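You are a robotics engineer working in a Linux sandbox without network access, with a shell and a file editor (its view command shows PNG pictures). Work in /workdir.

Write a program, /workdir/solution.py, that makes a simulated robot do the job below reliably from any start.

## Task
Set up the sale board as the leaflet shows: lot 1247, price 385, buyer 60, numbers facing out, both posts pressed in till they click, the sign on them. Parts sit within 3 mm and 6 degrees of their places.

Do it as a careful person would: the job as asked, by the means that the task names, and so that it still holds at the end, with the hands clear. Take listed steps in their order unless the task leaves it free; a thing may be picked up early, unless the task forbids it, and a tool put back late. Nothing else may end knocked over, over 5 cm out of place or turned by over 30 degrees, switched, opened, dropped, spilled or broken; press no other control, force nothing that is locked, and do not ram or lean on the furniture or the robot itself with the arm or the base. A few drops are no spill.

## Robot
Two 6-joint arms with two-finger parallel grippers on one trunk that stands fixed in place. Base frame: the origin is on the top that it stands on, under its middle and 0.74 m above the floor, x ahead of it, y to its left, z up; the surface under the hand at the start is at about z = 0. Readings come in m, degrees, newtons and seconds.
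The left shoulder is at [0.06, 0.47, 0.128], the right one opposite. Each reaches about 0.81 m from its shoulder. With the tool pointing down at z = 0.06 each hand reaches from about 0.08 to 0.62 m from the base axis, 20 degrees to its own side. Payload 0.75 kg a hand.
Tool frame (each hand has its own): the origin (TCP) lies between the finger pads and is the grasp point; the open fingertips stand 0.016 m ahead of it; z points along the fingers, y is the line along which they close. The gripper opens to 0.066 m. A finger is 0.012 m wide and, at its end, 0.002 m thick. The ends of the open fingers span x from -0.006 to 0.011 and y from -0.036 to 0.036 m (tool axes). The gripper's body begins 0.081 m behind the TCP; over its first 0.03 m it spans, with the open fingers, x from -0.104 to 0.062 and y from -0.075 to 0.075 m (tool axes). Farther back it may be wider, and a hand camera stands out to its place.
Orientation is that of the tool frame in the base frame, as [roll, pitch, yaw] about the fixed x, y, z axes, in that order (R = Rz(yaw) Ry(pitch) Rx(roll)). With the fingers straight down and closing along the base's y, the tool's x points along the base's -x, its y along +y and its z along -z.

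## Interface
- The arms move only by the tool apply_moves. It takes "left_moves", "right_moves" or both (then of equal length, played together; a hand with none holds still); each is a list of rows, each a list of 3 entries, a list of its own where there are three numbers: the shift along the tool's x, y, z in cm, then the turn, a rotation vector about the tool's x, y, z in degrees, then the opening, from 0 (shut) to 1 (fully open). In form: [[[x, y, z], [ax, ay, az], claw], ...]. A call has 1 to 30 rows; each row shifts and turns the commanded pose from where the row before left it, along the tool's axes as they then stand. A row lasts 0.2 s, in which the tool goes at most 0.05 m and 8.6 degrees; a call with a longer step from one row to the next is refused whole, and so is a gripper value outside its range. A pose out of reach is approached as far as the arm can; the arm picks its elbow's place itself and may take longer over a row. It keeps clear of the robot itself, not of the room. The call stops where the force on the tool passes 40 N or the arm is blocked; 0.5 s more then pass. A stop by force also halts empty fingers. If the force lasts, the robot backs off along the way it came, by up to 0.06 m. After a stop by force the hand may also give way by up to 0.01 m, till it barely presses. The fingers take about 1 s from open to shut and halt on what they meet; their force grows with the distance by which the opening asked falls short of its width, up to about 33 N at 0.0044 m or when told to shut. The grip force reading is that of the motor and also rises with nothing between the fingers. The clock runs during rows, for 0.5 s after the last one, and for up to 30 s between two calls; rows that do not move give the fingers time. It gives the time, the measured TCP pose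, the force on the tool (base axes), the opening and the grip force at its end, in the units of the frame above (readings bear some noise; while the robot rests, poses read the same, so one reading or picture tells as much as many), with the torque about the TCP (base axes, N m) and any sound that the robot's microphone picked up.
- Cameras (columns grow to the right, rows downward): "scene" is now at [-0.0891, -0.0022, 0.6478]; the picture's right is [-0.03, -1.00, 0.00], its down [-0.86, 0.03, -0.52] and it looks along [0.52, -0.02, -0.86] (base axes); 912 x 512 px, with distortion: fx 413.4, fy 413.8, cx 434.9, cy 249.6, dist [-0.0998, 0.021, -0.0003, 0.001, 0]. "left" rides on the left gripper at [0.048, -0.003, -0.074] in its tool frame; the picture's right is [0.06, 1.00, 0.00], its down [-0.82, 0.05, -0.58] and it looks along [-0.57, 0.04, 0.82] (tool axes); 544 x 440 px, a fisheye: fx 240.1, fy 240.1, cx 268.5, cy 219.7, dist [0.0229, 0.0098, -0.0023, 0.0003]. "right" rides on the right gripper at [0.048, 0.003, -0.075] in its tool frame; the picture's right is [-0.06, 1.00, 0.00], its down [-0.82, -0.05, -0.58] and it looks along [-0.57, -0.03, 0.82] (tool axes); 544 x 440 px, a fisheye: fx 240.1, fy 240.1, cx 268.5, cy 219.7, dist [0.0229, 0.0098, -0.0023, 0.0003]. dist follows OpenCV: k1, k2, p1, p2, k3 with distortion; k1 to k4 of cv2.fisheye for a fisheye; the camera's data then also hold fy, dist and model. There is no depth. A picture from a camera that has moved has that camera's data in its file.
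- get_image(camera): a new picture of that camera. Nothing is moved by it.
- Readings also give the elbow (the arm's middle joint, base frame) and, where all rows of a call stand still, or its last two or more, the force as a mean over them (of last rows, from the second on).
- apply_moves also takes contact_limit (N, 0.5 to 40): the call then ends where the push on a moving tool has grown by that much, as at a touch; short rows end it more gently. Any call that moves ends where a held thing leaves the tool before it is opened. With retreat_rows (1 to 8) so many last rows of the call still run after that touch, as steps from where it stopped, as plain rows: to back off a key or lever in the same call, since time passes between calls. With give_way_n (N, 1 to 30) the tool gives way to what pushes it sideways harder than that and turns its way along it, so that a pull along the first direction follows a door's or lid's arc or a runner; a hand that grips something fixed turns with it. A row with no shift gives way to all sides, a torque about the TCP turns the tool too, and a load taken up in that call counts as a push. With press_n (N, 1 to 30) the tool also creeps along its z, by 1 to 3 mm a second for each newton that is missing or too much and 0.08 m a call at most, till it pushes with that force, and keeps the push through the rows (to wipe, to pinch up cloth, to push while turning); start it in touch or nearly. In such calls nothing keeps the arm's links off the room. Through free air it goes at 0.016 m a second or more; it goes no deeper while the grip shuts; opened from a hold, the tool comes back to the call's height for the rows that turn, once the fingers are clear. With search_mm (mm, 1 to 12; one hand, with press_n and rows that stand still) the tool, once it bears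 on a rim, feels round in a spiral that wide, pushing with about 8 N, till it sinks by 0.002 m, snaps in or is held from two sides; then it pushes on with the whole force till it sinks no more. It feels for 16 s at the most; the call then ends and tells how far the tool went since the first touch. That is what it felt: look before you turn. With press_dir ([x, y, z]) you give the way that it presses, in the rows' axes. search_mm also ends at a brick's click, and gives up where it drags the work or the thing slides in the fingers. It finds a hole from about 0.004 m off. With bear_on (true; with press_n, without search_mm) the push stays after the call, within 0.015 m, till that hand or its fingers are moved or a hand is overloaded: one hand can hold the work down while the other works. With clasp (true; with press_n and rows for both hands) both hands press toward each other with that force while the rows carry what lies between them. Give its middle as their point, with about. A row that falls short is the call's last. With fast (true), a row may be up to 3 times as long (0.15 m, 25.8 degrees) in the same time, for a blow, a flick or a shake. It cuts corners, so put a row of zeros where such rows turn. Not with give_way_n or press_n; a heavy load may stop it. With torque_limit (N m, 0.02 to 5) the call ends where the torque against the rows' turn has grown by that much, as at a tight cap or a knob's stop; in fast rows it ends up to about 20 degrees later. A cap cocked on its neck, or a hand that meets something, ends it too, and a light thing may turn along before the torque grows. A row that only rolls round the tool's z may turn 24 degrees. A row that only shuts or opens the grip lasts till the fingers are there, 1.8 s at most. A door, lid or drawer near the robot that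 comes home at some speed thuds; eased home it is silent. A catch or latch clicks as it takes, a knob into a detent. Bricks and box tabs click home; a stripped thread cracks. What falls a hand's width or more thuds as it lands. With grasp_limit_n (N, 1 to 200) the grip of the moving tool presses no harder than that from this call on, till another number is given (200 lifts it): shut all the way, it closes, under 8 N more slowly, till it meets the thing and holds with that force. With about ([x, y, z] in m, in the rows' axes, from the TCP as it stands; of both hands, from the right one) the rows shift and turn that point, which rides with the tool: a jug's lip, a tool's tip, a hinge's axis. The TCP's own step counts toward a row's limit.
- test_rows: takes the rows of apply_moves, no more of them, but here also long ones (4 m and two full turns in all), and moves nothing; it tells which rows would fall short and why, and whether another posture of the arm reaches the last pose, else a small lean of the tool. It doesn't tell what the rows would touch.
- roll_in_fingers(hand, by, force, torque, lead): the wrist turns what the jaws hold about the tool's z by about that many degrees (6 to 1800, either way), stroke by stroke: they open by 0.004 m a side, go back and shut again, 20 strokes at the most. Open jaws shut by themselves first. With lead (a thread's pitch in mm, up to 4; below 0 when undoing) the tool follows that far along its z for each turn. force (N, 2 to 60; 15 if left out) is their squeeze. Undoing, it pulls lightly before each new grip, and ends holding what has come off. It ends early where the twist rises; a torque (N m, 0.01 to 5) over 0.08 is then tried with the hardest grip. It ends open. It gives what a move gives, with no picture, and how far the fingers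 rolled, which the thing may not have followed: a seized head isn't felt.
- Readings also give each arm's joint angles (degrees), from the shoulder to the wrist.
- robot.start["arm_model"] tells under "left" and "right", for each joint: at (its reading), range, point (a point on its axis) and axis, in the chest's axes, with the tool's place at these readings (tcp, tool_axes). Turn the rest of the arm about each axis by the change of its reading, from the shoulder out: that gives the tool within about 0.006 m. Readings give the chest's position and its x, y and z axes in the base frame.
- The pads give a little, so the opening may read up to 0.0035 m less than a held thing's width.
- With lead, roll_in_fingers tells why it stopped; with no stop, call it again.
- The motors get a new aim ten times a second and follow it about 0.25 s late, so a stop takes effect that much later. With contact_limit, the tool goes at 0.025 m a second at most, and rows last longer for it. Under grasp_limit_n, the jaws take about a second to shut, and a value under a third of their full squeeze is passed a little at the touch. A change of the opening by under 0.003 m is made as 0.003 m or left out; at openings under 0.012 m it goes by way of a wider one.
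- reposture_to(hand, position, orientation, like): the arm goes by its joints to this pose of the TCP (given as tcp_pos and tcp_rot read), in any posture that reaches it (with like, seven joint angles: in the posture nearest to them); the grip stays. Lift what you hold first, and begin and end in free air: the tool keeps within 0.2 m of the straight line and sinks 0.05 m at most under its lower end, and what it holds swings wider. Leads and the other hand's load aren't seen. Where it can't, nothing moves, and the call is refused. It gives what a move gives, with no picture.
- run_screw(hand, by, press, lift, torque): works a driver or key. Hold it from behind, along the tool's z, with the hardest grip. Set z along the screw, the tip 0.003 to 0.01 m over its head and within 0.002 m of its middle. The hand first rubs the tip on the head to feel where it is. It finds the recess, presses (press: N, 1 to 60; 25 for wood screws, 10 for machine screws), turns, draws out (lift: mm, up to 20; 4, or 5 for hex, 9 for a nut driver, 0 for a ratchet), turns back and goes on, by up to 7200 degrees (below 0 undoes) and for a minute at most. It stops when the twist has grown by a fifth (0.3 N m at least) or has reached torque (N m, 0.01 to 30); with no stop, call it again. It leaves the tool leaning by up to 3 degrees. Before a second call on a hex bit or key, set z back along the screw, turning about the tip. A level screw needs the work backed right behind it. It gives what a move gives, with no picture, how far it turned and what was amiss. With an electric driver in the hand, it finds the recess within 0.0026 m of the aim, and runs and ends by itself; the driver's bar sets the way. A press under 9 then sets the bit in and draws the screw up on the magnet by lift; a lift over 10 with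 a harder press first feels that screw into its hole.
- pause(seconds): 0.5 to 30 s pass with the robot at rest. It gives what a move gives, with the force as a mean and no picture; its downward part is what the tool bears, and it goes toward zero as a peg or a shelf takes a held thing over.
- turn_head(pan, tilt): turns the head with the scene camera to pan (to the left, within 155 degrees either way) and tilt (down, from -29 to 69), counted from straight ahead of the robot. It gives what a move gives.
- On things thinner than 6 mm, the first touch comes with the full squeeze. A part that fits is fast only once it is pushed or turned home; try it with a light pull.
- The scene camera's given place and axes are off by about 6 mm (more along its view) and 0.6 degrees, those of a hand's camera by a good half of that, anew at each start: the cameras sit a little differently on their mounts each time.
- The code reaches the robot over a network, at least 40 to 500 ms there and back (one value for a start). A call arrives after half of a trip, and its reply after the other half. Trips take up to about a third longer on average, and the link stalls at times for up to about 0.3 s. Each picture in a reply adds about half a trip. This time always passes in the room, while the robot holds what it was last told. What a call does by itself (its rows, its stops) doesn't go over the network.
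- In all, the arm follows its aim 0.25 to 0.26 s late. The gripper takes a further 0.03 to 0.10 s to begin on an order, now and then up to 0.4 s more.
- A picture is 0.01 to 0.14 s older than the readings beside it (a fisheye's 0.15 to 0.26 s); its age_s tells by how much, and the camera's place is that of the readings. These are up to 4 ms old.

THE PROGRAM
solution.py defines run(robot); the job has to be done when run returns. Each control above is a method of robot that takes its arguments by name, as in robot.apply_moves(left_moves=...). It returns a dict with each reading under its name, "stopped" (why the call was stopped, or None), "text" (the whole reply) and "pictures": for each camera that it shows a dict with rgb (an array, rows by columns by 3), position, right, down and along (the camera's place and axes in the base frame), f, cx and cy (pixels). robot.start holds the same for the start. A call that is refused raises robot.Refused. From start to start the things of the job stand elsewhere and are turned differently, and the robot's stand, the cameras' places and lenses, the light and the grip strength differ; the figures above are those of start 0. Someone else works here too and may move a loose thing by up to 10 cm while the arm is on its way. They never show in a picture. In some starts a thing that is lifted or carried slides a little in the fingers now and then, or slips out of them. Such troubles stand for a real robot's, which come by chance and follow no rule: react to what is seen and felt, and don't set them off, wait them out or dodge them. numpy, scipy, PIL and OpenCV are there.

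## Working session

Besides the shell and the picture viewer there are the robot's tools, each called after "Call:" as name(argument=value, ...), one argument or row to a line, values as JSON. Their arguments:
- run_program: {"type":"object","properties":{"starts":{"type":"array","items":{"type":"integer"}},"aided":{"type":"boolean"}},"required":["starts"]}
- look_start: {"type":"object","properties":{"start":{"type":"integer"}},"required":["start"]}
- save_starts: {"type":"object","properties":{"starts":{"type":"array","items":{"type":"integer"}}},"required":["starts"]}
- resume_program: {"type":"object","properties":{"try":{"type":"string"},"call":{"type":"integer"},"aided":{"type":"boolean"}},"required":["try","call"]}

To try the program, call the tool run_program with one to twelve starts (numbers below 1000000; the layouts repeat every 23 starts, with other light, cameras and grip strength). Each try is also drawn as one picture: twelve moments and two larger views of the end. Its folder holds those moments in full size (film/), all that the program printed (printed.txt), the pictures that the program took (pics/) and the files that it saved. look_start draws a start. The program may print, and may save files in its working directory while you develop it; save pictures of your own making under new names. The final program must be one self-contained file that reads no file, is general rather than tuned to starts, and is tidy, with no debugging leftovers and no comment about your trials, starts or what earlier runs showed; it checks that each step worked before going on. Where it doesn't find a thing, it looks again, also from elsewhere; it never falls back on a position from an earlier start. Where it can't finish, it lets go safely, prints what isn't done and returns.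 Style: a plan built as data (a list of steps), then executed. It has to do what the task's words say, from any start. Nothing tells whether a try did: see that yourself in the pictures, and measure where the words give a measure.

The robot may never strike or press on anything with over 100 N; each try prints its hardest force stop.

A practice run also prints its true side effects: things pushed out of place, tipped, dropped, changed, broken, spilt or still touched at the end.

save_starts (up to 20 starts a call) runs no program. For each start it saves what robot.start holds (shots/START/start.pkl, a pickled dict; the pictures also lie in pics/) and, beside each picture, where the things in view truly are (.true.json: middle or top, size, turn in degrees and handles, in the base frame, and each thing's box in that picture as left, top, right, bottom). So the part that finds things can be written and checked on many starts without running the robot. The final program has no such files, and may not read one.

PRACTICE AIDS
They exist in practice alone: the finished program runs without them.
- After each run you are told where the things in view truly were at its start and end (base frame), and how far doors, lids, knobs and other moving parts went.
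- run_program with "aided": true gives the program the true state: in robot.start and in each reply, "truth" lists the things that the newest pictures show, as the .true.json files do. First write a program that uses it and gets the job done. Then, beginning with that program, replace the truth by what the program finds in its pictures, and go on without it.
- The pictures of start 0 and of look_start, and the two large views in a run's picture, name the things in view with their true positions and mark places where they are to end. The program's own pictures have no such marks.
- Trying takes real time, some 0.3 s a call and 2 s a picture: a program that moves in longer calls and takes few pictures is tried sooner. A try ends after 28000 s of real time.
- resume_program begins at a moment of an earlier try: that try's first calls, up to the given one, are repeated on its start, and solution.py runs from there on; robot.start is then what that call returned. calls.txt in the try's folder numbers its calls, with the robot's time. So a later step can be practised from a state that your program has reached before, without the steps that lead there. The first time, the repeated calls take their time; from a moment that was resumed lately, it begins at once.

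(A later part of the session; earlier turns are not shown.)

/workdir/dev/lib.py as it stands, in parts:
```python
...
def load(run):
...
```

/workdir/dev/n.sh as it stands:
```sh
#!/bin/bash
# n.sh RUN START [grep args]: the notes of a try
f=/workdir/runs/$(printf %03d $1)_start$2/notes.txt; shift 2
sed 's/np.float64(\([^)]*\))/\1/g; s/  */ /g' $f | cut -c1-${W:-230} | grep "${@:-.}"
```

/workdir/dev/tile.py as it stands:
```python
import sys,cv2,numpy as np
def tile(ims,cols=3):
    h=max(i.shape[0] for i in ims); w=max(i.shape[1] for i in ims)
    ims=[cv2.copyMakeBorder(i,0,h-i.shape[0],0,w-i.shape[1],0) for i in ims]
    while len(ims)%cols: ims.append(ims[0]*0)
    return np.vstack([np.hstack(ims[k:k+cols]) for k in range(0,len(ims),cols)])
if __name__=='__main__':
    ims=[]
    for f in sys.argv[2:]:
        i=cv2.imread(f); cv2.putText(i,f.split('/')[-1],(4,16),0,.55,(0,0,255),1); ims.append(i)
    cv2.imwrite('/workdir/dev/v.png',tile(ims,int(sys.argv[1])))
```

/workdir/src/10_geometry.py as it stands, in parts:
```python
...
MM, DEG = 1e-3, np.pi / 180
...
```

Call:
run_program(
  starts=[0,1,3,6,7,8],
  aided=true,
)

```text
start 0: the program ran to its end; ended at 149 s after 54 calls; force stops 0; side effects: none; picture: runs/027_start0/film.png
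truly, at the start (base frame, m): stepped board middle [0.318, -0.094, 0.066], turned -90.0 degrees; figure three block middle [0.132, -0.076, 0.028], turned 142.0 degrees; figure one block middle [0.024, 0.105, 0.028], turned -144.0 degrees; figure zero block middle [0.242, 0.221, 0.028], turned 148.0 degrees; figure seven block middle [0.555, 0.131, 0.028], turned -82.0 degrees; figure five block middle [0.134, 0.121, 0.028], turned 92.0 degrees; figure four block middle [0.503, -0.132, 0.028], turned 8.0 degrees; figure six block middle [0.222, -0.466, 0.028], turned 2.0 degrees; figure eight block middle [0.173, -0.315, 0.028], turned 134.0 degrees; figure two block middle [0.355, -0.308, 0.028], turned 17.0 degrees; red sign middle [0.365, 0.381, 0.025], turned 151.0 degrees; brass post middle [0.443, -0.434, 0.052], turned -106.0 degrees; brass post middle [0.427, -0.487, 0.052], turned -106.0 degrees; post holder middle [0.435, -0.46, 0.012], turned -106.0 degrees; outer cheek middle [0.362, 0.653, 0.015], turned -90.0 degrees; leaflet middle [0.605, -0.39, 0.133], turned -86.0 degrees
truly, at the end (base frame, m): stepped board middle [0.284, -0.043, 0.066], turned -87.0 degrees; figure three block middle [0.132, -0.076, 0.028], turned 142.0 degrees; figure one block middle [0.001, 0.15, 0.009], turned -171.0 degrees; figure zero block middle [0.242, 0.221, 0.028], turned 148.0 degrees; figure seven block middle [0.555, 0.131, 0.028], turned -82.0 degrees; figure five block middle [0.134, 0.121, 0.028], turned 92.0 degrees; figure four block middle [0.503, -0.132, 0.028], turned 8.0 degrees; figure six block middle [0.222, -0.466, 0.028], turned 2.0 degrees; figure eight block middle [0.173, -0.315, 0.028], turned 134.0 degrees; figure two block middle [0.355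, -0.308, 0.028], turned 17.0 degrees; red sign middle [0.365, 0.381, 0.025], turned 151.0 degrees; brass post middle [0.443, -0.434, 0.052], turned -106.0 degrees; brass post middle [0.427, -0.487, 0.052], turned -106.0 degrees; dome nut middle [0.135, 0.585, 0.011], turned -56.0 degrees; middle cheek middle [0.265, 0.659, 0.014], turned -90.0 degrees; post holder middle [0.435, -0.46, 0.012], turned -106.0 degrees
At the 1 of the lot: the white block has slipped from the fingers.
At the 1 of the lot: the 1 of the lot is out of reach.
At the 1 of the lot: the 1 of the lot is out of reach.
At the 1 of the lot: the 1 of the lot is out of reach.
At the 1 of the lot: the 1 of the lot is out of reach.
At the 1 of the lot: the 1 of the lot is out of reach.
At the 1 of the lot: the 1 of the lot is out of reach.
At the 1 of the lot: the 1 of the lot is out of reach.
At the 1 of the lot: the 1 of the lot is out of reach.
At the 1 of the lot: the 1 of the lot is out of reach.
Not done: the 1 of the lot, the 2 of the lot, the left post, the right post, the sign.
calls 55 pictures 23 t 107.7 cpu 64

start 1: the program ran to its end; ended at 1489 s after 601 calls; force stops 2, the hardest at 40 N; side effects: none; picture: runs/027_start1/film.png
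truly, at the start (base frame, m): stepped board middle [0.321, -0.013, 0.066], turned -90.0 degrees; figure three block middle [0.253, 0.274, 0.028], turned -29.0 degrees; figure one block middle [0.152, 0.142, 0.028], turned -42.0 degrees; figure zero block middle [0.277, 0.356, 0.028], turned 20.0 degrees; figure seven block middle [0.1, 0.001, 0.028], turned -78.0 degrees; figure five block middle [0.12, 0.28, 0.028], turned -156.0 degrees; figure four block middle [0.144, -0.303, 0.028], turned -159.0 degrees; figure six block middle [0.261, -0.457, 0.028], turned 153.0 degrees; figure eight block middle [0.154, -0.055, 0.028], turned -24.0 degrees; figure two block middle [0.284, -0.255, 0.028], turned 22.0 degrees; red sign middle [0.549, 0.183, 0.025], turned 106.0 degrees; brass post middle [0.394, -0.236, 0.052], turned -108.0 degrees; brass post middle [0.376, -0.289, 0.052], turned -108.0 degrees; post holder middle [0.385, -0.262, 0.012], turned -108.0 degrees; figure nine block middle [0.305, 0.273, 0.028], turned -87.0 degrees; leaflet middle [0.579, -0.371, 0.133], turned -102.0 degrees
truly, at the end (base frame, m): stepped board middle [0.294, 0.022, 0.066], turned -65.0 degrees; figure three block middle [0.253, 0.274, 0.028], turned -29.0 degrees; figure one block middle [0.313, 0.057, 0.112], turned -66.0 degrees; figure zero block middle [0.277, 0.356, 0.028], turned 20.0 degrees; figure seven block middle [0.1, 0.001, 0.028], turned -78.0 degrees; figure five block middle [0.12, 0.28, 0.028], turned -156.0 degrees; figure four block middle [0.144, -0.303, 0.028], turned -159.0 degrees; figure six block middle [0.261, -0.457, 0.028], turned 153.0 degrees; figure eight block middle [0.154, -0.055, 0.028], turned -24.0 degrees; figure two block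 middle [0.333, 0.013, 0.112], turned -65.0 degrees; red sign middle [0.37, 0.056, 0.173], turned 115.0 degrees; brass post middle [0.42, -0.052, 0.121], turned -80.0 degrees; brass post middle [0.321, 0.166, 0.121], turned 177.0 degrees; figure nine block middle [0.305, 0.273, 0.028], turned -87.0 degrees; dome nut middle [0.135, 0.635, 0.011], turned -56.0 degrees; middle cheek middle [0.265, 0.709, 0.014], turned -90.0 degrees
At the 1 of the lot: the board has moved.
At the 1 of the lot: the white block has slipped from the fingers.
At the 2 of the lot: the white block has slipped from the fingers.
At the left post: the post has slipped from the fingers.
At the left post: the post does not show where it should.
At the left post: the right hand was held up on its way.
At the left post: the post does not show where it should.
At the left post: the post has moved.
At the left post: the right hand was held up on its way.
At the right post: the post has moved.
At the sign: the sign has slipped from the fingers.
The sale board is set up.
calls 602 pictures 170 t 1488.3 cpu 461

start 3: the program ran to its end; ended at 1074 s after 435 calls; force stops 0; side effects: none; picture: runs/027_start3/film.png
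truly, at the start (base frame, m): stepped board middle [0.39, -0.041, 0.066], turned 93.0 degrees; figure three block middle [0.228, 0.394, 0.028], turned 130.0 degrees; figure one block middle [0.139, 0.083, 0.028], turned 103.0 degrees; figure zero block middle [0.487, 0.327, 0.028], turned -52.0 degrees; figure seven block middle [0.189, 0.038, 0.028], turned 142.0 degrees; figure five block middle [0.487, 0.273, 0.028], turned -16.0 degrees; figure four block middle [0.099, 0.057, 0.028], turned -84.0 degrees; figure six block middle [0.419, -0.418, 0.028], turned -171.0 degrees; figure eight block middle [0.128, -0.202, 0.028], turned -67.0 degrees; figure two block middle [0.196, -0.226, 0.028], turned -45.0 degrees; red sign middle [0.398, 0.162, 0.025], turned -1.0 degrees; brass post middle [0.249, -0.335, 0.052], turned -55.0 degrees; brass post middle [0.281, -0.38, 0.052], turned -55.0 degrees; post holder middle [0.265, -0.358, 0.012], turned -55.0 degrees; figure nine block middle [0.305, 0.273, 0.028], turned -87.0 degrees; leaflet middle [0.622, -0.402, 0.133], turned -92.0 degrees
truly, at the end (base frame, m): stepped board middle [0.363, -0.04, 0.066], turned 85.0 degrees; figure three block middle [0.228, 0.394, 0.028], turned 130.0 degrees; figure one block middle [0.33, -0.061, 0.112], turned 85.0 degrees; figure zero block middle [0.487, 0.327, 0.028], turned -52.0 degrees; figure seven block middle [0.189, 0.038, 0.028], turned 142.0 degrees; figure five block middle [0.487, 0.273, 0.028], turned -16.0 degrees; figure four block middle [0.099, 0.057, 0.028], turned -84.0 degrees; figure six block middle [0.419, -0.418, 0.028], turned -171.0 degrees; figure eight block middle [0.128, -0.202, 0.028], turned -67.0 degrees; figure two block middle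 [0.139, -0.27, 0.009], turned 6.0 degrees; red sign middle [0.398, 0.162, 0.025], turned -1.0 degrees; brass post middle [0.249, -0.335, 0.052], turned -55.0 degrees; brass post middle [0.281, -0.38, 0.052], turned -55.0 degrees; post holder middle [0.265, -0.358, 0.012], turned -55.0 degrees; figure nine block middle [0.305, 0.273, 0.028], turned -87.0 degrees; dome nut middle [0.135, 0.635, 0.011], turned -56.0 degrees
At the 1 of the lot: the white block has slipped from the fingers.
At the 1 of the lot: the white block does not show where it should.
At the 1 of the lot: the white block does not show where it should.
At the 2 of the lot: the white block has slipped from the fingers.
Not done: the 2 of the lot, the left post, the right post, the sign.
calls 436 pictures 144 t 1073.7 cpu 267

start 6: the program ran to its end; ended at 559 s after 268 calls; force stops 0; side effects: none; picture: runs/027_start6/film.png
truly, at the start (base frame, m): stepped board middle [0.281, -0.036, 0.066], turned 31.0 degrees; figure three block middle [0.3, 0.207, 0.028], turned 179.0 degrees; figure one block middle [0.126, 0.204, 0.028], turned 38.0 degrees; figure zero block middle [0.215, 0.239, 0.028], turned 103.0 degrees; figure seven block middle [0.545, 0.13, 0.028], turned 41.0 degrees; figure five block middle [0.16, 0.36, 0.028], turned -53.0 degrees; figure four block middle [0.203, -0.253, 0.028], turned 1.0 degrees; figure six block middle [0.335, -0.26, 0.028], turned -42.0 degrees; figure eight block middle [0.274, -0.274, 0.028], turned -109.0 degrees; figure two block middle [0.413, -0.247, 0.028], turned -104.0 degrees; red sign middle [0.373, 0.284, 0.025], turned 100.0 degrees; brass post middle [0.318, -0.348, 0.052], turned -94.0 degrees; brass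 post middle [0.314, -0.404, 0.052], turned -94.0 degrees; post holder middle [0.316, -0.376, 0.012], turned -94.0 degrees; figure nine block middle [0.305, 0.273, 0.028], turned -87.0 degrees; outer cheek middle [0.362, 0.703, 0.015], turned -90.0 degrees
truly, at the end (base frame, m): stepped board middle [0.281, -0.036, 0.066], turned 31.0 degrees; figure three block middle [0.3, 0.207, 0.028], turned 179.0 degrees; figure one block middle [0.245, -0.021, 0.112], turned 32.0 degrees; figure zero block middle [0.215, 0.239, 0.028], turned 103.0 degrees; figure seven block middle [0.545, 0.13, 0.028], turned 41.0 degrees; figure five block middle [0.16, 0.36, 0.028], turned -53.0 degrees; figure four block middle [0.203, -0.253, 0.028], turned 1.0 degrees; figure six block middle [0.335, -0.26, 0.028], turned -42.0 degrees; figure eight block middle [0.274, -0.274, 0.028], turned -109.0 degrees; figure two block middle [0.285, 0.004, 0.112], turned 31.0 degrees; red sign middle [0.238, 0.036, 0.173], turned -148.0 degrees; brass post middle [0.135, -0.027, 0.121], turned 177.0 degrees; brass post middle [0.34, 0.098, 0.121], turned 167.0 degrees; post holder middle [0.315, -0.376, 0.012], turned -94.0 degrees; figure nine block middle [0.305, 0.273, 0.028], turned -87.0 degrees; dome nut middle [0.135, 0.635, 0.011], turned -56.0 degrees
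At the 1 of the lot: the white block has slipped from the fingers.
At the 2 of the lot: the white block has slipped from the fingers.
At the 2 of the lot: the white block does not show where it should.
At the left post: the post has slipped from the fingers.
At the sign: the sign has slipped from the fingers.
The sale board is set up.
calls 269 pictures 86 t 558.3 cpu 80

start 7: the program ran to its end; ended at 145 s after 50 calls; force stops 0; side effects: none; picture: runs/027_start7/film.png
truly, at the start (base frame, m): stepped board middle [0.296, -0.059, 0.066], turned -90.0 degrees; figure three block middle [0.371, 0.334, 0.028], turned -42.0 degrees; figure one block middle [0.141, 0.26, 0.028], turned 124.0 degrees; figure zero block middle [0.272, 0.18, 0.028], turned -73.0 degrees; figure seven block middle [0.484, -0.08, 0.028], turned 142.0 degrees; figure five block middle [0.254, 0.381, 0.028], turned 144.0 degrees; figure four block middle [0.156, -0.097, 0.028], turned 74.0 degrees; figure six block middle [0.167, -0.302, 0.028], turned 19.0 degrees; figure eight block middle [0.278, -0.255, 0.028], turned 60.0 degrees; figure two block middle [0.31, -0.484, 0.028], turned -115.0 degrees; red sign middle [0.523, 0.232, 0.025], turned -66.0 degrees; brass post middle [0.377, -0.383, 0.052], turned -88.0 degrees; brass post middle [0.379, -0.439, 0.052], turned -88.0 degrees; post holder middle [0.378, -0.411, 0.012], turned -88.0 degrees; leaflet middle [0.577, -0.384, 0.133], turned -91.0 degrees; figure nine block middle [0.305, 0.273, 0.028], turned -87.0 degrees
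truly, at the end (base frame, m): stepped board middle [0.284, -0.041, 0.066], turned -86.0 degrees; figure three block middle [0.371, 0.334, 0.028], turned -42.0 degrees; figure one block middle [0.11, 0.201, 0.009], turned -169.0 degrees; figure zero block middle [0.272, 0.18, 0.028], turned -73.0 degrees; figure seven block middle [0.484, -0.08, 0.028], turned 142.0 degrees; figure five block middle [0.254, 0.381, 0.028], turned 144.0 degrees; figure four block middle [0.156, -0.097, 0.028], turned 74.0 degrees; figure six block middle [0.167, -0.302, 0.028], turned 19.0 degrees; figure eight block middle [0.278, -0.255, 0.028], turned 60.0 degrees; figure two block middle [0.31, -0.484, 0.028], turned -115.0 degrees; red sign middle [0.523, 0.232, 0.025], turned -66.0 degrees; brass post middle [0.377, -0.383, 0.052], turned -88.0 degrees; brass post middle [0.379, -0.439, 0.052], turned -88.0 degrees; post holder middle [0.378, -0.411, 0.012], turned -88.0 degrees; figure nine block middle [0.305, 0.273, 0.028], turned -87.0 degrees; plate rest middle [0.315, 0.705, 0.006], turned -90.0 degrees
At the 1 of the lot: the white block has slipped from the fingers.
At the 1 of the lot: the 1 of the lot is out of reach.
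At the 1 of the lot: the 1 of the lot is out of reach.
At the 1 of the lot: the 1 of the lot is out of reach.
At the 1 of the lot: the 1 of the lot is out of reach.
At the 1 of the lot: the 1 of the lot is out of reach.
At the 1 of the lot: the 1 of the lot is out of reach.
At the 1 of the lot: the 1 of the lot is out of reach.
At the 1 of the lot: the 1 of the lot is out of reach.
At the 1 of the lot: the 1 of the lot is out of reach.
Not done: the 1 of the lot, the 2 of the lot, the left post, the right post, the sign.
calls 51 pictures 22 t 99.0 cpu 66

start 8: the program ran to its end; ended at 366 s after 139 calls; force stops 0; side effects: none; picture: runs/027_start8/film.png
truly, at the start (base frame, m): stepped board middle [0.263, 0.064, 0.066], turned -90.0 degrees; figure three block middle [0.122, -0.017, 0.028], turned 130.0 degrees; figure one block middle [0.1, 0.191, 0.028], turned 37.0 degrees; figure zero block middle [0.327, 0.314, 0.028], turned -174.0 degrees; figure seven block middle [0.203, 0.351, 0.028], turned 179.0 degrees; figure five block middle [0.309, 0.259, 0.028], turned 53.0 degrees; figure four block middle [0.251, -0.147, 0.028], turned 113.0 degrees; figure six block middle [0.342, -0.135, 0.028], turned -143.0 degrees; figure eight block middle [0.129, -0.27, 0.028], turned 144.0 degrees; figure two block middle [0.197, -0.13, 0.028], turned 15.0 degrees; red sign middle [0.447, 0.404, 0.025], turned -4.0 degrees; brass post middle [0.206, -0.308, 0.052], turned -90.0 degrees; brass post middle [0.206, -0.364, 0.052], turned -90.0 degrees; post holder middle [0.206, -0.336, 0.012], turned -90.0 degrees; figure nine block middle [0.255, 0.323, 0.028], turned -87.0 degrees; leaflet middle [0.556, -0.297, 0.133], turned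 -92.0 degrees
truly, at the end (base frame, m): 
At the 1 of the lot: the white block has slipped from the fingers.
At the 1 of the lot: the white block has slipped from the fingers.
At the 1 of the lot: the white block reads otherwise from near.
At the 1 of the lot: the 1 of the lot is out of reach.
At the 1 of the lot: the 1 of the lot is out of reach.
At the 1 of the lot: the 1 of the lot is out of reach.
At the 1 of the lot: the 1 of the lot is out of reach.
At the 1 of the lot: the 1 of the lot is out of reach.
At the 1 of the lot: the 1 of the lot is out of reach.
Not done: the 1 of the lot, the 2 of the lot, the left post, the right post, the sign.
calls 140 pictures 47 t 326.5 cpu 140
```

```bash
cd /workdir/dev; for s in 0 7 8; do echo "== $s"; W=200 ./n.sh 27 $s -v "home\|touched\|entered" | sed -n '/DROP/,$p' | head -32; done
```

```text
== 0
[22 t=49.4] DROP white
[25 t=53.7] lost white 15
[25 t=53.7] TROUBLE the white block has slipped from the fingers 
[29 t=62.2] found scene white 15 [-0. 0.18 0.01] [ 0. -1. 0.] 0.68 1.0
[33 t=75.5] ===== the 1 of the lot
[34 t=80.7] plan 0.0 [(0, 'l', 45, 0.0), (8, 'l', 45, 0.0)]
[34 t=80.7] plan 1.2 [(0, 'r', 5, 0.4), (3, 'r', 5, 0.7)]
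[34 t=80.7] plan 0.6 [(0, 'l', 23, 0.5), (4, 'l', 23, 0.2)]
[34 t=80.7] plan 0.3 [(0, 'r', 7, 0.0), (5, 'r', 7, 0.3)]
[34 t=80.7] plan 2.6 [(0, 'l', 53, 1.2), (2, 'l', 53, 1.4)]
[34 t=80.7] plan 1.0 [(0, 'r', 24, 0.4), (3, 'r', 24, 0.6)]
[34 t=80.7] plan 0.1 [(0, 'r', 7, 0.0), (3, 'r', 7, 0.1)]
[34 t=80.7] plan 0.1 [(0, 'l', 7, 0.0), (4, 'l', 7, 0.1)]
[34 t=80.7] plan 4.4 [(0, 'r', 10, 1.0), (1, 'r', 10, 3.4)]
[34 t=80.7] drags inf [(8, 0, 104.3)]
[39 t=94.7] shut board 11.8 for 12.0
[44 t=102.6] miss left white 17 0.15 [(40, 0.73, 0.85, 0), (38, 0.86, 0.93, 1)]
[44 t=102.6] dragged 7 6 [-3.07 1.9 0. -0.02 -0.05 0.34]
[46 t=107.7] ===== the 1 of the lot
[46 t=107.7] plan 0.1 [(0, 'l', 45, 0.0), (8, 'l', 45, 0.1)]
[46 t=107.7] plan 1.3 [(0, 'r', 9, 0.4), (3, 'r', 9, 0.9)]
[46 t=107.7] plan 3.7 [(0, 'l', 26, 1.8), (3, 'l', 26, 1.9)]
[46 t=107.7] plan 0.1 [(0, 'r', 7, 0.0), (1, 'r', 7, 0.1)]
[46 t=107.7] plan 2.6 [(0, 'l', 53, 1.2), (2, 'l', 53, 1.3)]
[46 t=107.7] plan 5.0 [(0, 'l', 34, 2.5), (4, 'l', 34, 2.5)]
[46 t=107.7] plan 1.0 [(0, 'r', 24, 0.4), (78, 'r', 24, 0.5)]
[46 t=107.7] plan 4.4 [(0, 'r', 169, 3.0), (1, 'r', 19, 1.4)]
[46 t=107.7] plan 0.5 [(0, 'l', 6, 0.1), (1, 'l', 6, 0.4)]
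[46 t=107.7] plan 0.0 [(0, 'r', 7, 0.0), (128, 'r', 7, 0.0)]
[46 t=107.7] drags inf []
[46 t=107.7] TROUBLE the 1 of the lot is out of reach 
[47 t=107.7] ===== the 1 of the lot
== 7
[21 t=55.6] DROP white
[24 t=60.4] lost white 16
[24 t=60.4] TROUBLE the white block has slipped from the fingers 
[26 t=61.8] found left white 16 [0.09 0.23 0.01] [ 0. -1. 0.] 0.95 0.93
[28 t=67.4] ===== the 1 of the lot
[28 t=67.4] plan 0.0 [(0, 'l', 45, 0.0), (16, 'l', 45, 0.0)]
[28 t=67.4] plan 2.5 [(0, 'r', 53, 1.1), (3, 'r', 53, 1.4)]
[28 t=67.4] plan 0.4 [(0, 'r', 21, 0.3), (189, 'r', 21, 0.1)]
[28 t=67.4] plan 4.6 [(0, 'r', 50, 2.3), (5, 'r', 50, 2.3)]
[28 t=67.4] plan 0.1 [(0, 'l', 22, 0.0), (3, 'l', 22, 0.1)]
[28 t=67.4] plan 8.5 [(0, 'r', 79, 4.0), (1, 'r', 79, 4.5)]
[28 t=67.4] plan 0.0 [(0, 'r', 7, 0.0), (38, 'r', 7, 0.0)]
[28 t=67.4] plan 0.7 [(0, 'l', 7, 0.0), (2, 'l', 7, 0.7)]
[28 t=67.4] plan 2.7 [(0, 'r', 4, 1.0), (2, 'r', 4, 1.7)]
[28 t=67.4] plan 0.1 [(0, 'l', 7, 0.0), (2, 'l', 7, 0.1)]
[28 t=67.4] drags inf [(4, 0, 103.7)]
[35 t=87.2] shut board 11.9 for 12.0
[40 t=93.9] dragged 3 3 [ 5.11 1.53 0.04 -0.1 -0.07 0.15]
[42 t=99.0] ===== the 1 of the lot
[42 t=99.0] plan 0.0 [(0, 'l', 45, 0.0), (19, 'l', 45, 0.0)]
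[42 t=99.0] plan 4.2 [(0, 'r', 140, 3.2), (1, 'r', 20, 1.0)]
[42 t=99.0] plan 1.2 [(0, 'r', 8, 0.6), (5, 'r', 8, 0.6)]
[42 t=99.0] plan 0.4 [(0, 'r', 7, 0.0), (5, 'r', 7, 0.4)]
[42 t=99.0] plan 0.3 [(0, 'l', 22, 0.0), (2, 'l', 22, 0.3)]
[42 t=99.0] plan 0.0 [(0, 'r', 22, 0.0), (5, 'r', 22, 0.0)]
[42 t=99.0] plan 1.2 [(0, 'l', 20, 0.4), (3, 'l', 20, 0.8)]
[42 t=99.0] plan 0.3 [(0, 'r', 6, 0.1), (4, 'r', 6, 0.2)]
[42 t=99.0] plan 0.1 [(0, 'l', 7, 0.0), (2, 'l', 7, 0.1)]
[42 t=99.0] drags inf []
[42 t=99.0] TROUBLE the 1 of the lot is out of reach 
[43 t=99.0] ===== the 1 of the lot
[43 t=99.0] plan 0.0 [(0, 'l', 45, 0.0), (7, 'l', 45, 0.0)]
== 8
[23 t=46.3] DROP white
[26 t=50.4] lost white 15
[26 t=50.4] TROUBLE the white block has slipped from the fingers 
[28 t=51.6] found left white 15 [0.06 0.28 0.01] [ 0. -1. 0.] 0.93 0.98
[30 t=56.7] ===== the 1 of the lot
[30 t=56.7] plan 0.1 [(0, 'l', 45, 0.0), (3, 'l', 45, 0.1)]
[30 t=56.7] plan 0.3 [(0, 'l', 22, 0.0), (5, 'l', 22, 0.3)]
[30 t=56.7] plan 0.0 [(0, 'r', 7, 0.0), (1, 'r', 7, 0.0)]
[30 t=56.7] plan 3.9 [(0, 'r', 26, 1.8), (2, 'r', 26, 2.1)]
[30 t=56.7] plan 5.8 [(0, 'r', 18, 1.8), (3, 'r', 18, 4.0)]
[30 t=56.7] plan 1.7 [(0, 'r', 9, 1.1), (30, 'r', 9, 0.6)]
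[30 t=56.7] plan 8.6 [(0, 'r', 214, 7.1), (5, 'r', 4, 1.5)]
[30 t=56.7] plan 2.9 [(0, 'r', 54, 1.4), (12, 'r', 54, 1.5)]
[30 t=56.7] plan 1.4 [(0, 'l', 20, 0.8), (3, 'l', 20, 0.6)]
[30 t=56.7] plan 0.4 [(0, 'l', 23, 0.1), (1, 'l', 23, 0.3)]
[30 t=56.7] plan 1.2 [(0, 'r', 24, 0.7), (1, 'r', 24, 0.5)]
[30 t=56.7] drags inf [(14, 3, 117.2)]
[30 t=56.7] clearing 3
[30 t=56.7] plan 0.3 [(0, 'r', 7, 0.0), (2, 'r', 7, 0.3)]
[35 t=71.7] shut white 17.0 for 18.0
[37 t=75.7] DROP white
[40 t=80.0] lost white 17
[40 t=80.0] TROUBLE the white block has slipped from the fingers 
[43 t=83.0] found right white 17 [ 0.25 -0.11 0.02] [1. 0. 0.] 1.0 1.0
[45 t=88.1] ===== the 1 of the lot
[45 t=88.1] plan 0.1 [(0, 'l', 45, 0.0), (8, 'l', 45, 0.1)]
[45 t=88.1] plan 1.6 [(0, 'l', 9, 0.4), (4, 'l', 9, 1.1)]
[45 t=88.1] plan 14.5 [(0, 'r', 135, 7.8), (187, 'r', 15, 6.7)]
[45 t=88.1] plan 0.2 [(0, 'r', 7, 0.0), (5, 'r', 7, 0.2)]
[45 t=88.1] plan 1.7 [(0, 'r', 9, 0.9), (1, 'r', 9, 0.8)]
[45 t=88.1] plan 3.1 [(0, 'r', 54, 1.4), (3, 'r', 54, 1.7)]
[45 t=88.1] plan 1.4 [(0, 'l', 20, 0.8), (5, 'l', 20, 0.6)]
```

```bash
cd /workdir/dev; echo "== 3"; W=170 ./n.sh 27 3 -v "home\|touched\|entered" | sed -n '/DROP/,$p' | head -75
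```

```text
== 3
[21 t=56.9] DROP white
[24 t=62.1] lost white 15
[24 t=62.1] TROUBLE the white block has slipped from the fingers 
[26 t=64.1] found left white 15 [0.13 0.11 0.02] [1. 0. 0.] 1.0 0.92
[28 t=71.7] ===== the 1 of the lot
[28 t=71.7] plan 19.8 [(0, 'l', 165, 7.7), (191, 'l', 15, 6.7), (191, 'l', 24, 0.7), (1, 'l', 24, 1.1)]
[28 t=71.7] plan 0.6 [(0, 'l', 50, 0.3), (1, 'l', 50, 0.3)]
[28 t=71.7] plan 14.2 [(0, 'l', 165, 7.7), (183, 'l', 15, 6.5)]
[28 t=71.7] plan 0.9 [(0, 'r', 21, 0.3), (3, 'r', 21, 0.6)]
[28 t=71.7] plan 5.6 [(0, 'r', 10, 3.9), (4, 'r', 10, 1.7)]
[28 t=71.7] plan 0.0 [(0, 'r', 7, 0.0), (20, 'r', 7, 0.0)]
[28 t=71.7] plan 3.9 [(0, 'l', 39, 2.2), (4, 'l', 39, 1.7)]
[28 t=71.7] plan 1.5 [(0, 'r', 20, 0.4), (3, 'r', 20, 1.0)]
[28 t=71.7] plan 2.3 [(0, 'l', 20, 1.3), (1, 'l', 20, 1.0)]
[28 t=71.7] plan 0.1 [(0, 'l', 7, 0.0), (2, 'l', 7, 0.1)]
[28 t=71.7] plan 0.2 [(0, 'r', 22, 0.0), (1, 'r', 22, 0.2)]
[28 t=71.7] plan 0.1 [(0, 'l', 7, 0.0), (2, 'l', 7, 0.1)]
[28 t=71.7] plan 18.5 [(0, 'l', 165, 7.7), (103, 'l', 15, 6.8), (103, 'l', 22, 0.3), (1, 'l', 22, 0.2)]
[28 t=71.7] plan 18.6 [(0, 'l', 165, 7.7), (368, 'l', 15, 6.8), (368, 'l', 22, 0.3), (1, 'l', 22, 0.2)]
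[28 t=71.7] drags 19.7719260290188 [(9, 1, 27.9)]
[33 t=103.2] shut white 16.8 for 18.0
[34 t=105.0] plan 12.2 [(0, 'l', 480, inf), (2, 'l', 480, 6.9), (2, 'l', 24, 0.7), (1, 'l', 24, 1.1)]
[34 t=105.0] plan 12.2 [(0, 'l', 480, inf), (2, 'l', 480, 6.9), (2, 'l', 24, 0.7), (1, 'l', 24, 1.1)]
[37 t=117.3] miss left white 15 0.3 [(71, 0.75, 0.0, 0), (71, 0.74, 0.01, 0)]
[37 t=117.3] miss left white 15 14.999999999999998 [(71, 0.75, 0.0, 0), (75, 0.83, 0.01, 0)]
[37 t=117.3] miss left yellow 22 0.15 [(102, 0.6, 0.99, 0), (101, 0.82, 1.0, 0)]
[37 t=117.3] TROUBLE the white block does not show where it should 
[40 t=126.8] ===== the 1 of the lot
[40 t=126.8] plan 12.5 [(0, 'l', 480, 0.0), (141, 'l', 480, 6.8), (141, 'l', 24, 0.7), (1, 'l', 24, 1.6)]
[42 t=134.9] miss left white 15 0.3 [(85, 0.8, 0.01, 0), (85, 0.81, 0.0, 0)]
[42 t=134.9] miss left white 15 14.999999999999998 [(85, 0.8, 0.01, 0), (86, 0.77, 0.01, 0)]
[42 t=134.9] TROUBLE the white block does not show where it should 
[44 t=142.4] ===== the 1 of the lot
[44 t=142.4] plan 12.5 [(0, 'l', 480, 0.0), (26, 'l', 480, 6.9), (26, 'l', 24, 0.6), (1, 'l', 24, 1.6)]
[44 t=142.4] plan 8.7 [(0, 'l', 480, 0.0), (169, 'l', 480, 8.7)]
[47 t=153.3] miss left white 15 0.3 [(94, 0.92, 0.02, 0), (94, 0.92, 0.03, 0)]
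[47 t=153.3] miss left white 15 14.999999999999998 [(94, 0.92, 0.02, 0), (93, 0.85, 0.01, 0)]
[50 t=157.7] lowered to 0.2 1.5 [-10. 2. 6.]
[53 t=161.6] put white [ 1.6 0.81 -0.01 -0.01 -0. -0.13] (56, 0.94)
[56 t=170.2] ===== the 1 of the lot
[56 t=170.2] plan 1.7 [(0, 'l', 24, 0.4), (1, 'l', 24, 1.3)]
[61 t=183.3] shut white 16.8 for 18.0
[62 t=185.3] plan 0.9 [(0, 'l', 480, inf), (1, 'l', 480, 0.9)]
[76 t=210.9] lowered to -0.6 3 [ 1. -0. 8.]
[79 t=214.8] put white [ 0.04 0.01 0.02 0.04 0.19 -0.26] (59, 1.0)
[81 t=220.9] ===== the 2 of the lot
[81 t=220.9] plan 0.5 [(0, 'r', 6, 0.1), (1, 'r', 6, 0.4)]
[86 t=231.2] shut white 16.8 for 18.0
[88 t=235.7] DROP white
[91 t=240.7] lost white 17
[91 t=240.7] TROUBLE the white block has slipped from the fingers 
[96 t=249.3] found scene white 17 [ 0.14 -0.3 0.01] [ 0. -1. 0.] 0.96 0.99
[98 t=257.3] ===== the 2 of the lot
[99 t=264.0] plan 0.5 [(0, 'l', 50, 0.3), (8, 'l', 50, 0.2)]
[99 t=264.0] plan 0.4 [(0, 'l', 21, 0.2), (1, 'l', 21, 0.3)]
[99 t=264.0] plan 4.0 [(0, 'l', 39, 2.2), (4, 'l', 39, 1.7)]
[99 t=264.0] plan 0.5 [(0, 'r', 21, 0.2), (1, 'r', 21, 0.3)]
[99 t=264.0] plan 1.0 [(0, 'l', 23, 0.6), (2, 'l', 23, 0.4)]
[99 t=264.0] plan 0.2 [(0, 'l', 22, 0.0), (4, 'l', 22, 0.2)]
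[99 t=264.0] plan 0.4 [(0, 'r', 22, 0.0), (4, 'r', 22, 0.4)]
[99 t=264.0] plan 0.4 [(0, 'l', 22, 0.0), (2, 'l', 22, 0.4)]
[99 t=264.0] drags inf [(6, 0, 104.0)]
[104 t=278.2] shut board 11.9 for 12.0
[109 t=286.3] dragged 5 2 [-10.87 0.36 0.06 0.02 0.1 -3.66]
[111 t=291.6] ===== the 2 of the lot
[111 t=291.6] plan 0.4 [(0, 'l', 46, 0.1), (3, 'l', 46, 0.3)]
[111 t=291.6] plan 1.1 [(0, 'l', 22, 0.6), (3, 'l', 22, 0.5)]
[111 t=291.6] plan 4.1 [(0, 'l', 39, 2.2), (2, 'l', 39, 1.8)]
[111 t=291.6] plan 0.4 [(0, 'r', 21, 0.2), (5, 'r', 21, 0.2)]
[111 t=291.6] plan 1.0 [(0, 'l', 23, 0.6), (4, 'l', 23, 0.4)]
[111 t=291.6] plan 0.5 [(0, 'l', 21, 0.1), (5, 'l', 21, 0.3)]
[111 t=291.6] plan 0.6 [(0, 'r', 22, 0.0), (1, 'r', 22, 0.6)]
[111 t=291.6] plan 0.1 [(0, 'l', 22, 0.0), (3, 'l', 22, 0.1)]
[111 t=291.6] drags inf [(5, 0, 103.8)]
[116 t=308.1] shut board 11.9 for 12.0
```

```bash
cd /workdir/dev; for s in 1 6; do echo "== $s"; W=170 ./n.sh 27 $s -v "home\|touched\|entered" | sed -n '/DROP post/,$p' | grep -v "plan .*, 'l', .*XX" | head -90; done
```

```text
== 1
[247 t=471.4] DROP post
[250 t=476.5] lost post 14
[250 t=476.5] TROUBLE the post has slipped from the fingers 
[253 t=479.9] miss right holder 12 0.15 [(103, 0.56, 0.94, 1), (102, 0.92, 0.97, 0)]
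[254 t=491.8] gap 16.5 0.045
[255 t=491.8] ===== the left post
[255 t=491.8] plan 8.5 [(0, 'r', 40, 0.1), (29, 'r', 40, 0.5), (29, 'l', 112, 0.4), (18, 'l', 112, 0.5)]
[255 t=491.8] plan 8.1 [(0, 'r', 17, 0.0), (204, 'r', 17, 0.2), (204, 'l', 112, 0.3), (18, 'l', 112, 0.5)]
[255 t=491.8] plan 8.1 [(0, 'r', 143, 0.0), (31, 'r', 143, 0.3), (31, 'l', 100, 0.4), (19, 'l', 100, 0.5)]
[255 t=491.8] plan 8.0 [(0, 'r', 17, 0.0), (42, 'r', 17, 0.2), (42, 'l', 124, 0.3), (17, 'l', 124, 0.5)]
[257 t=507.0] miss right post 14 3.0 [(62, 0.28, 0.82, 17), (57, 0.23, 0.84, 6)]
[257 t=507.0] miss right post 14 20.0 [(62, 0.28, 0.82, 17), (59, 0.23, 0.79, 8)]
[257 t=507.0] miss right post 14 9.0 [(62, 0.28, 0.82, 17), (44, 0.48, 1.0, 10)]
[257 t=507.0] lost post 14
[257 t=507.0] TROUBLE the post does not show where it should 
[258 t=513.9] gap 16.7 0.045
[271 t=570.4] gap 16.5 0.045
[276 t=590.2] ===== the left post
[277 t=600.4] plan 8.6 [(0, 'r', 118, 0.1), (31, 'r', 118, 0.5), (31, 'l', 4, 0.5), (4, 'l', 4, 0.5)]
[277 t=600.4] plan 8.1 [(0, 'r', 71, 0.0), (258, 'r', 71, 0.2), (258, 'l', 64, 0.3), (23, 'l', 64, 0.5)]
[278 t=612.5] gap 13.9 0.045
[279 t=612.5] miss right post 14 3.0 [(55, 0.04, 0.46, 0), (46, 0.24, 0.87, 11)]
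[279 t=612.5] miss right post 14 20.0 [(55, 0.04, 0.46, 0), (16, 0.46, 0.99, 6)]
[279 t=612.5] miss right post 14 9.0 [(55, 0.04, 0.46, 0), (43, 0.25, 1.0, 9)]
[282 t=616.2] miss right post 14 3.0 [(47, 0.07, 0.09, 1), (38, 0.28, 0.81, 12)]
[282 t=616.2] miss right post 14 20.0 [(47, 0.07, 0.09, 1), (17, 0.48, 1.0, 12)]
[282 t=616.2] miss right post 14 9.0 [(47, 0.07, 0.09, 1), (46, 0.34, 1.0, 11)]
[282 t=616.2] lost post 14
[283 t=623.3] apply_moves {'stopped': 'stopped in row 6 (right hand): the force on the tool passed its limit at 40 N (the readings are from after the stop); the commanded
[283 t=623.3] gap 25.0 0.015
[285 t=626.7] TROUBLE the right hand was held up on its way 
[290 t=639.2] gap 15.5 0.045
[294 t=652.2] ===== the left post
[297 t=666.2] plan 2.1 [(0, 'l', 75, 1.7), (22, 'l', 75, 0.4)]
[299 t=671.7] miss left post 14 3.0 [(55, 0.11, 0.21, 0), (45, 0.32, 0.25, 9)]
[299 t=671.7] miss left post 14 20.0 [(55, 0.11, 0.21, 0), (36, 0.25, 0.41, 4)]
[299 t=671.7] miss left post 14 9.0 [(55, 0.11, 0.21, 0), (36, 0.19, 0.39, 4)]
[299 t=671.7] lost post 14
[299 t=671.7] TROUBLE the post does not show where it should 
[308 t=713.9] ===== the left post
[309 t=725.2] plan 0.4 [(0, 'l', 52, 0.1), (8, 'l', 52, 0.3)]
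[309 t=725.2] plan 6.9 [(0, 'l', 34, 4.4), (4, 'l', 34, 2.5)]
[309 t=725.2] plan 6.3 [(0, 'r', 153, 4.5), (188, 'r', 3, 1.8)]
[309 t=725.2] plan 1.0 [(0, 'r', 20, 0.4), (5, 'r', 20, 0.6)]
[309 t=725.2] plan 0.3 [(0, 'l', 6, 0.1), (1, 'l', 6, 0.2)]
[309 t=725.2] plan 3.4 [(0, 'l', 174, 2.7), (2, 'l', 24, 0.7)]
[309 t=725.2] plan 0.2 [(0, 'l', 7, 0.0), (4, 'l', 7, 0.2)]
[309 t=725.2] plan 0.4 [(0, 'r', 22, 0.0), (4, 'r', 22, 0.4)]
[309 t=725.2] plan 0.3 [(0, 'l', 7, 0.0), (4, 'l', 7, 0.3)]
[309 t=725.2] drags inf [(17, 0, 105.6), (23, 2, 117.2)]
[311 t=752.2] miss left post 14 3.0 [(38, 0.02, 0.09, 2), (35, 0.18, 0.12, 9)]
[311 t=752.2] miss left post 14 20.0 [(38, 0.02, 0.09, 2), (37, 0.22, 0.12, 2)]
[311 t=752.2] miss left post 14 9.0 [(38, 0.02, 0.09, 2), (41, 0.23, 0.1, 3)]
[311 t=752.2] lost post 14
[314 t=761.1] miss left white 15 0.15 [(43, 0.67, 0.99, 1), (42, 0.94, 0.96, 1)]
[315 t=767.8] shut board 12.0 for 12.0
[321 t=780.4] dragged 16 15 [-3.21 11.09 0.09 0.02 0.1 2.87]
[323 t=789.4] found scene post 14 [ 0.35 -0.15 0.01] [ 0. -1. 0.] 0.81 0.93
[323 t=789.4] ===== the left post
[323 t=789.4] plan 12.8 [(0, 'r', 105, 0.6), (27, 'r', 105, 0.8), (27, 'l', 133, 2.1), (14, 'l', 133, 2.2)]
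[323 t=789.4] plan 8.4 [(0, 'r', 77, 0.0), (95, 'r', 77, 0.3), (95, 'l', 124, 0.5), (17, 'l', 124, 0.6)]
[323 t=789.4] plan 28.5 [(0, 'r', 181, 2.3), (289, 'r', 181, 2.6), (289, 'r', 72, 5.3), (147, 'r', 72, 3.1), (147, 'l', 124, 0.8), (17, 'l', 124, 0.4)]
[325 t=827.4] gap 14.5 0.045
[330 t=833.7] gap 17.8 0.015
[333 t=837.1] shut post 13.0 for 14.0
[334 t=838.9] plan 8.4 [(0, 'r', 208, 0.0), (25, 'r', 208, 0.3), (25, 'l', 124, 0.5), (17, 'l', 124, 0.6)]
[334 t=838.9] plan 8.4 [(0, 'r', 208, 0.0), (25, 'r', 208, 0.3), (25, 'l', 124, 0.5), (17, 'l', 124, 0.6)]
[337 t=845.2] gap 19.6 0.015
[340 t=849.6] gap 13.3 0.015
[343 t=852.5] miss right post 13 0.3 [(119, 0.56, 1.0, 1), (123, 0.87, 1.0, 0)]
[344 t=855.1] lowered to -4.3 1.5 [ 2. 2. 17.]
[347 t=859.3] miss right yellow 20 0.15 [(60, 0.71, 0.98, 1), (60, 0.82, 1.0, 0)]
[347 t=859.3] put post [-5.66 0.28 0.11 -0.05 -0.07 0.37] (80, 0.88)
[349 t=868.3] gap 13.3 0.045
[350 t=868.3] miss scene post 13 0.15 [(31, 0.13, 0.64, 0), (31, 0.38, 0.77, 1)]
[350 t=868.3] ===== the left post
[350 t=868.3] plan 0.8 [(0, 'l', 124, 0.3), (12, 'l', 124, 0.4)]
[350 t=868.3] plan 24.5 [(0, 'r', 72, 5.1), (27, 'r', 72, 3.0), (27, 'r', 10, 0.3), (25, 'r', 10, 0.7), (25, 'l', 33, 0.7), (8, 'l', 33, 0.8)]
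[350 t=868.3] plan 16.9 [(0, 'r', 72, 5.1), (317, 'r', 72, 3.2), (317, 'l', 123, 0.9), (12, 'l', 123, 0.8)]
[350 t=868.3] plan 16.2 [(0, 'r', 72, 5.1), (700, 'r', 72, 3.1), (700, 'l', 10, 0.5), (10, 'l', 10, 0.4)]
[353 t=885.8] miss left holder 12 0.15 [(46, 0.73, 1.0, 2), (45, 0.86, 0.99, 0)]
[353 t=885.8] miss left post 13 0.15 [(80, 0.0, 0.21, 0), (81, 0.13, 0.31, 1)]
[353 t=885.8] lost post 13
[353 t=885.8] miss left post 14 0.15 [(56, 0.63, 0.94, 5), (55, 0.76, 0.97, 0)]
[353 t=885.8] found left post 13 [ 0.25 -0.17 0.01] [ 0. -1. 0.] 0.55 0.86
[353 t=885.8] TROUBLE the post has moved 
[356 t=900.0] ===== the left post
[356 t=900.0] plan 25.5 [(0, 'r', 72, 3.9), (28, 'r', 72, 2.8), (28, 'r', 143, 0.1), (32, 'r', 143, 0.0), (32, 'l', 140, 3.3), (1, 'l', 140, 1.3)]
[356 t=900.0] plan 15.4 [(0, 'r', 72, 3.9), (155, 'r', 72, 3.5), (155, 'l', 136, 0.6), (13, 'l', 136, 0.4)]
[356 t=900.0] plan 15.1 [(0, 'r', 72, 3.9), (1437, 'r', 72, 3.1), (1437, 'l', 124, 0.6), (14, 'l', 124, 0.4)]
== 6
[147 t=317.7] DROP post
[150 t=322.6] lost post 13
[150 t=322.6] TROUBLE the post has slipped from the fingers 
[153 t=325.8] miss right white 17 0.15 [(50, 0.77, 0.74, 2), (50, 0.85, 0.82, 0)]
[155 t=337.3] ===== the left post
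[155 t=337.3] plan 1.3 [(0, 'r', 129, 0.5), (12, 'r', 129, 0.9)]
[155 t=337.3] plan 1.4 [(0, 'r', 57, 0.4), (18, 'r', 57, 0.9)]
[159 t=347.2] miss right white 17 0.15 [(21, 0.19, 0.39, 1), (17, 0.56, 0.33, 1)]
[160 t=349.1] shut post 12.8 for 14.0
[161 t=350.8] plan 0.9 [(0, 'r', 208, 0.5), (12, 'r', 208, 0.9)]
[170 t=370.2] miss right post 13 14.999999999999998 [(117, 0.74, 0.9, 0), (110, 0.86, 0.95, 1)]
[180 t=387.6] lowered to 1.3 3 [ 0. 2. 11.]
[183 t=391.6] miss right post 13 3.0 [(57, 0.66, 1.0, 6), (63, 0.88, 0.65, 3)]
[183 t=391.6] put post [ 2.18 -1.84 4.34 -1.88 -3.13 0.61] (63, 0.88)
[186 t=400.2] ===== the left post
[191 t=410.9] shut post 7.0 for 8.0
[192 t=412.6] apply_moves {'heard': 'snap'}
[192 t=412.6] pressed 12 [-0.48 -0.02 1.6 ] [ 2. 4. 20.]
[197 t=422.6] ===== the right post
[197 t=422.6] plan 2.5 [(0, 'r', 56, 1.0), (10, 'r', 56, 1.5)]
[201 t=433.9] miss right white 17 0.15 [(23, 0.4, 0.84, 0), (22, 0.93, 0.8, 0)]
[202 t=435.7] shut post 12.9 for 14.0
[203 t=437.4] plan 1.5 [(0, 'r', 208, 1.0), (10, 'r', 208, 1.5)]
[205 t=442.9] miss right blue 23 0.15 [(18, 0.78, 0.4, 0), (18, 0.78, 0.43, 0)]
[215 t=458.9] lowered to 1.2 3 [-3. -6. 5.]
[218 t=462.9] put post [-0.31 0.34 0.87 0.55 -0.38 0.2 ] (61, 0.98)
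[220 t=470.0] ===== the right post
[225 t=480.1] shut post 7.0 for 8.0
[226 t=481.8] apply_moves {'heard': 'snap'}
[226 t=481.8] pressed 12 [-0.11 0.29 -0.32] [ 3. -3. 21.]
[231 t=490.6] ===== the sign
[231 t=490.6] plan 0.3 [(0, 'l', 45, 0.0), (1, 'l', 45, 0.3)]
[236 t=501.7] shut sign 17.7 for 18.0
[238 t=505.5] DROP sign
[241 t=510.3] lost sign 11
[241 t=510.3] TROUBLE the sign has slipped from the fingers 
[243 t=511.6] found left sign 11 [0.37 0.29 0. ] [0. 0. 1.] 1.0 0.96
[245 t=518.8] ===== the sign
[245 t=518.8] plan 0.3 [(0, 'l', 51, 0.0), (2, 'l', 51, 0.3)]
[250 t=528.8] shut sign 17.7 for 18.0
[251 t=530.5] plan 0.3 [(0, 'l', 96, 0.0), (2, 'l', 96, 0.3)]
[253 t=534.4] miss left holder 12 0.15 [(26, 0.53, 0.95, 0), (24, 0.79, 0.95, 0)]
[263 t=550.1] lowered to 0.5 3 [ 6. -15. 3.]
[266 t=553.1] put sign [-0.21 -0.02 0.34 0.09 0.04 0.09] (92, 1.0)
```

```bash
cd /workdir/dev; cat > t_fp.py <<'EOF'
from lib import *
run='027_start1'; S=pickle.load(open(f'/workdir/runs/{run}/snaps.pkl','rb')); L=pickle.load(open(f'/workdir/runs/{run}/log.pkl','rb'))
for n,cam,x,hands,things in S:
    if 246<=n<=325:
        tr=L[n][2].get('truth'); tr=tr['things'] if isinstance(tr,dict) else tr
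        print(n,cam,[(r,np.round(T[:3,3]/MM),round(T[2,2],2),seen,p) for k,r,T,seen,p in things if r==14],[(t['centre'],t['tilt']) for t in tr if 'post' in t['name'] and 'holder' not in t['name'] and t['tilt']>20])
EOF
python t_fp.py | sed 's/array//; s/np.float64//' | cut -c1-150
```

```text
253 right [] []
255 scene [(14, ([ 391., -243.,   -2.]), (1.0), True, 'holder')] []
257 right [(14, ([ 391., -243.,   -1.]), (1.0), False, 'holder')] [([0.383, -0.204, 0.05], 65)]
259 scene [] [([0.383, -0.204, 0.05], 65)]
261 left [] [([0.383, -0.204, 0.05], 65)]
265 left [] [([0.383, -0.204, 0.05], 65)]
267 left [] [([0.383, -0.204, 0.05], 65)]
270 right [] [([0.383, -0.204, 0.05], 65)]
273 left [] [([0.383, -0.204, 0.05], 65)]
276 left [(14, ([ 380., -279.,    0.]), (0.51), True, 'holder')] [([0.383, -0.204, 0.05], 65)]
279 right [(14, ([ 380., -279.,    0.]), (0.51), False, 'holder')] [([0.382, -0.205, 0.05], 65)]
282 right [] [([0.382, -0.205, 0.05], 65)]
288 right [] [([0.382, -0.205, 0.05], 65)]
291 scene [] [([0.382, -0.205, 0.05], 65)]
294 left [(14, ([489.,  96.,  65.]), (0.98), True, 'board')] [([0.382, -0.205, 0.05], 65)]
299 left [] [([0.382, -0.205, 0.05], 65)]
301 scene [] [([0.382, -0.205, 0.05], 65)]
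304 left [] [([0.382, -0.205, 0.05], 65)]
306 left [] [([0.382, -0.205, 0.05], 65)]
308 left [(14, ([492.,  56.,  67.]), (0.66), True, 'board')] [([0.382, -0.205, 0.05], 65)]
311 left [] [([0.382, -0.205, 0.05], 65)]
314 left [] [([0.382, -0.205, 0.05], 65)]
321 left [] [([0.335, -0.197, 0.007], 90)]
323 scene [(14, ([ 355., -152.,    7.]), (0.0), True, None)] [([0.335, -0.197, 0.007], 90)]
```

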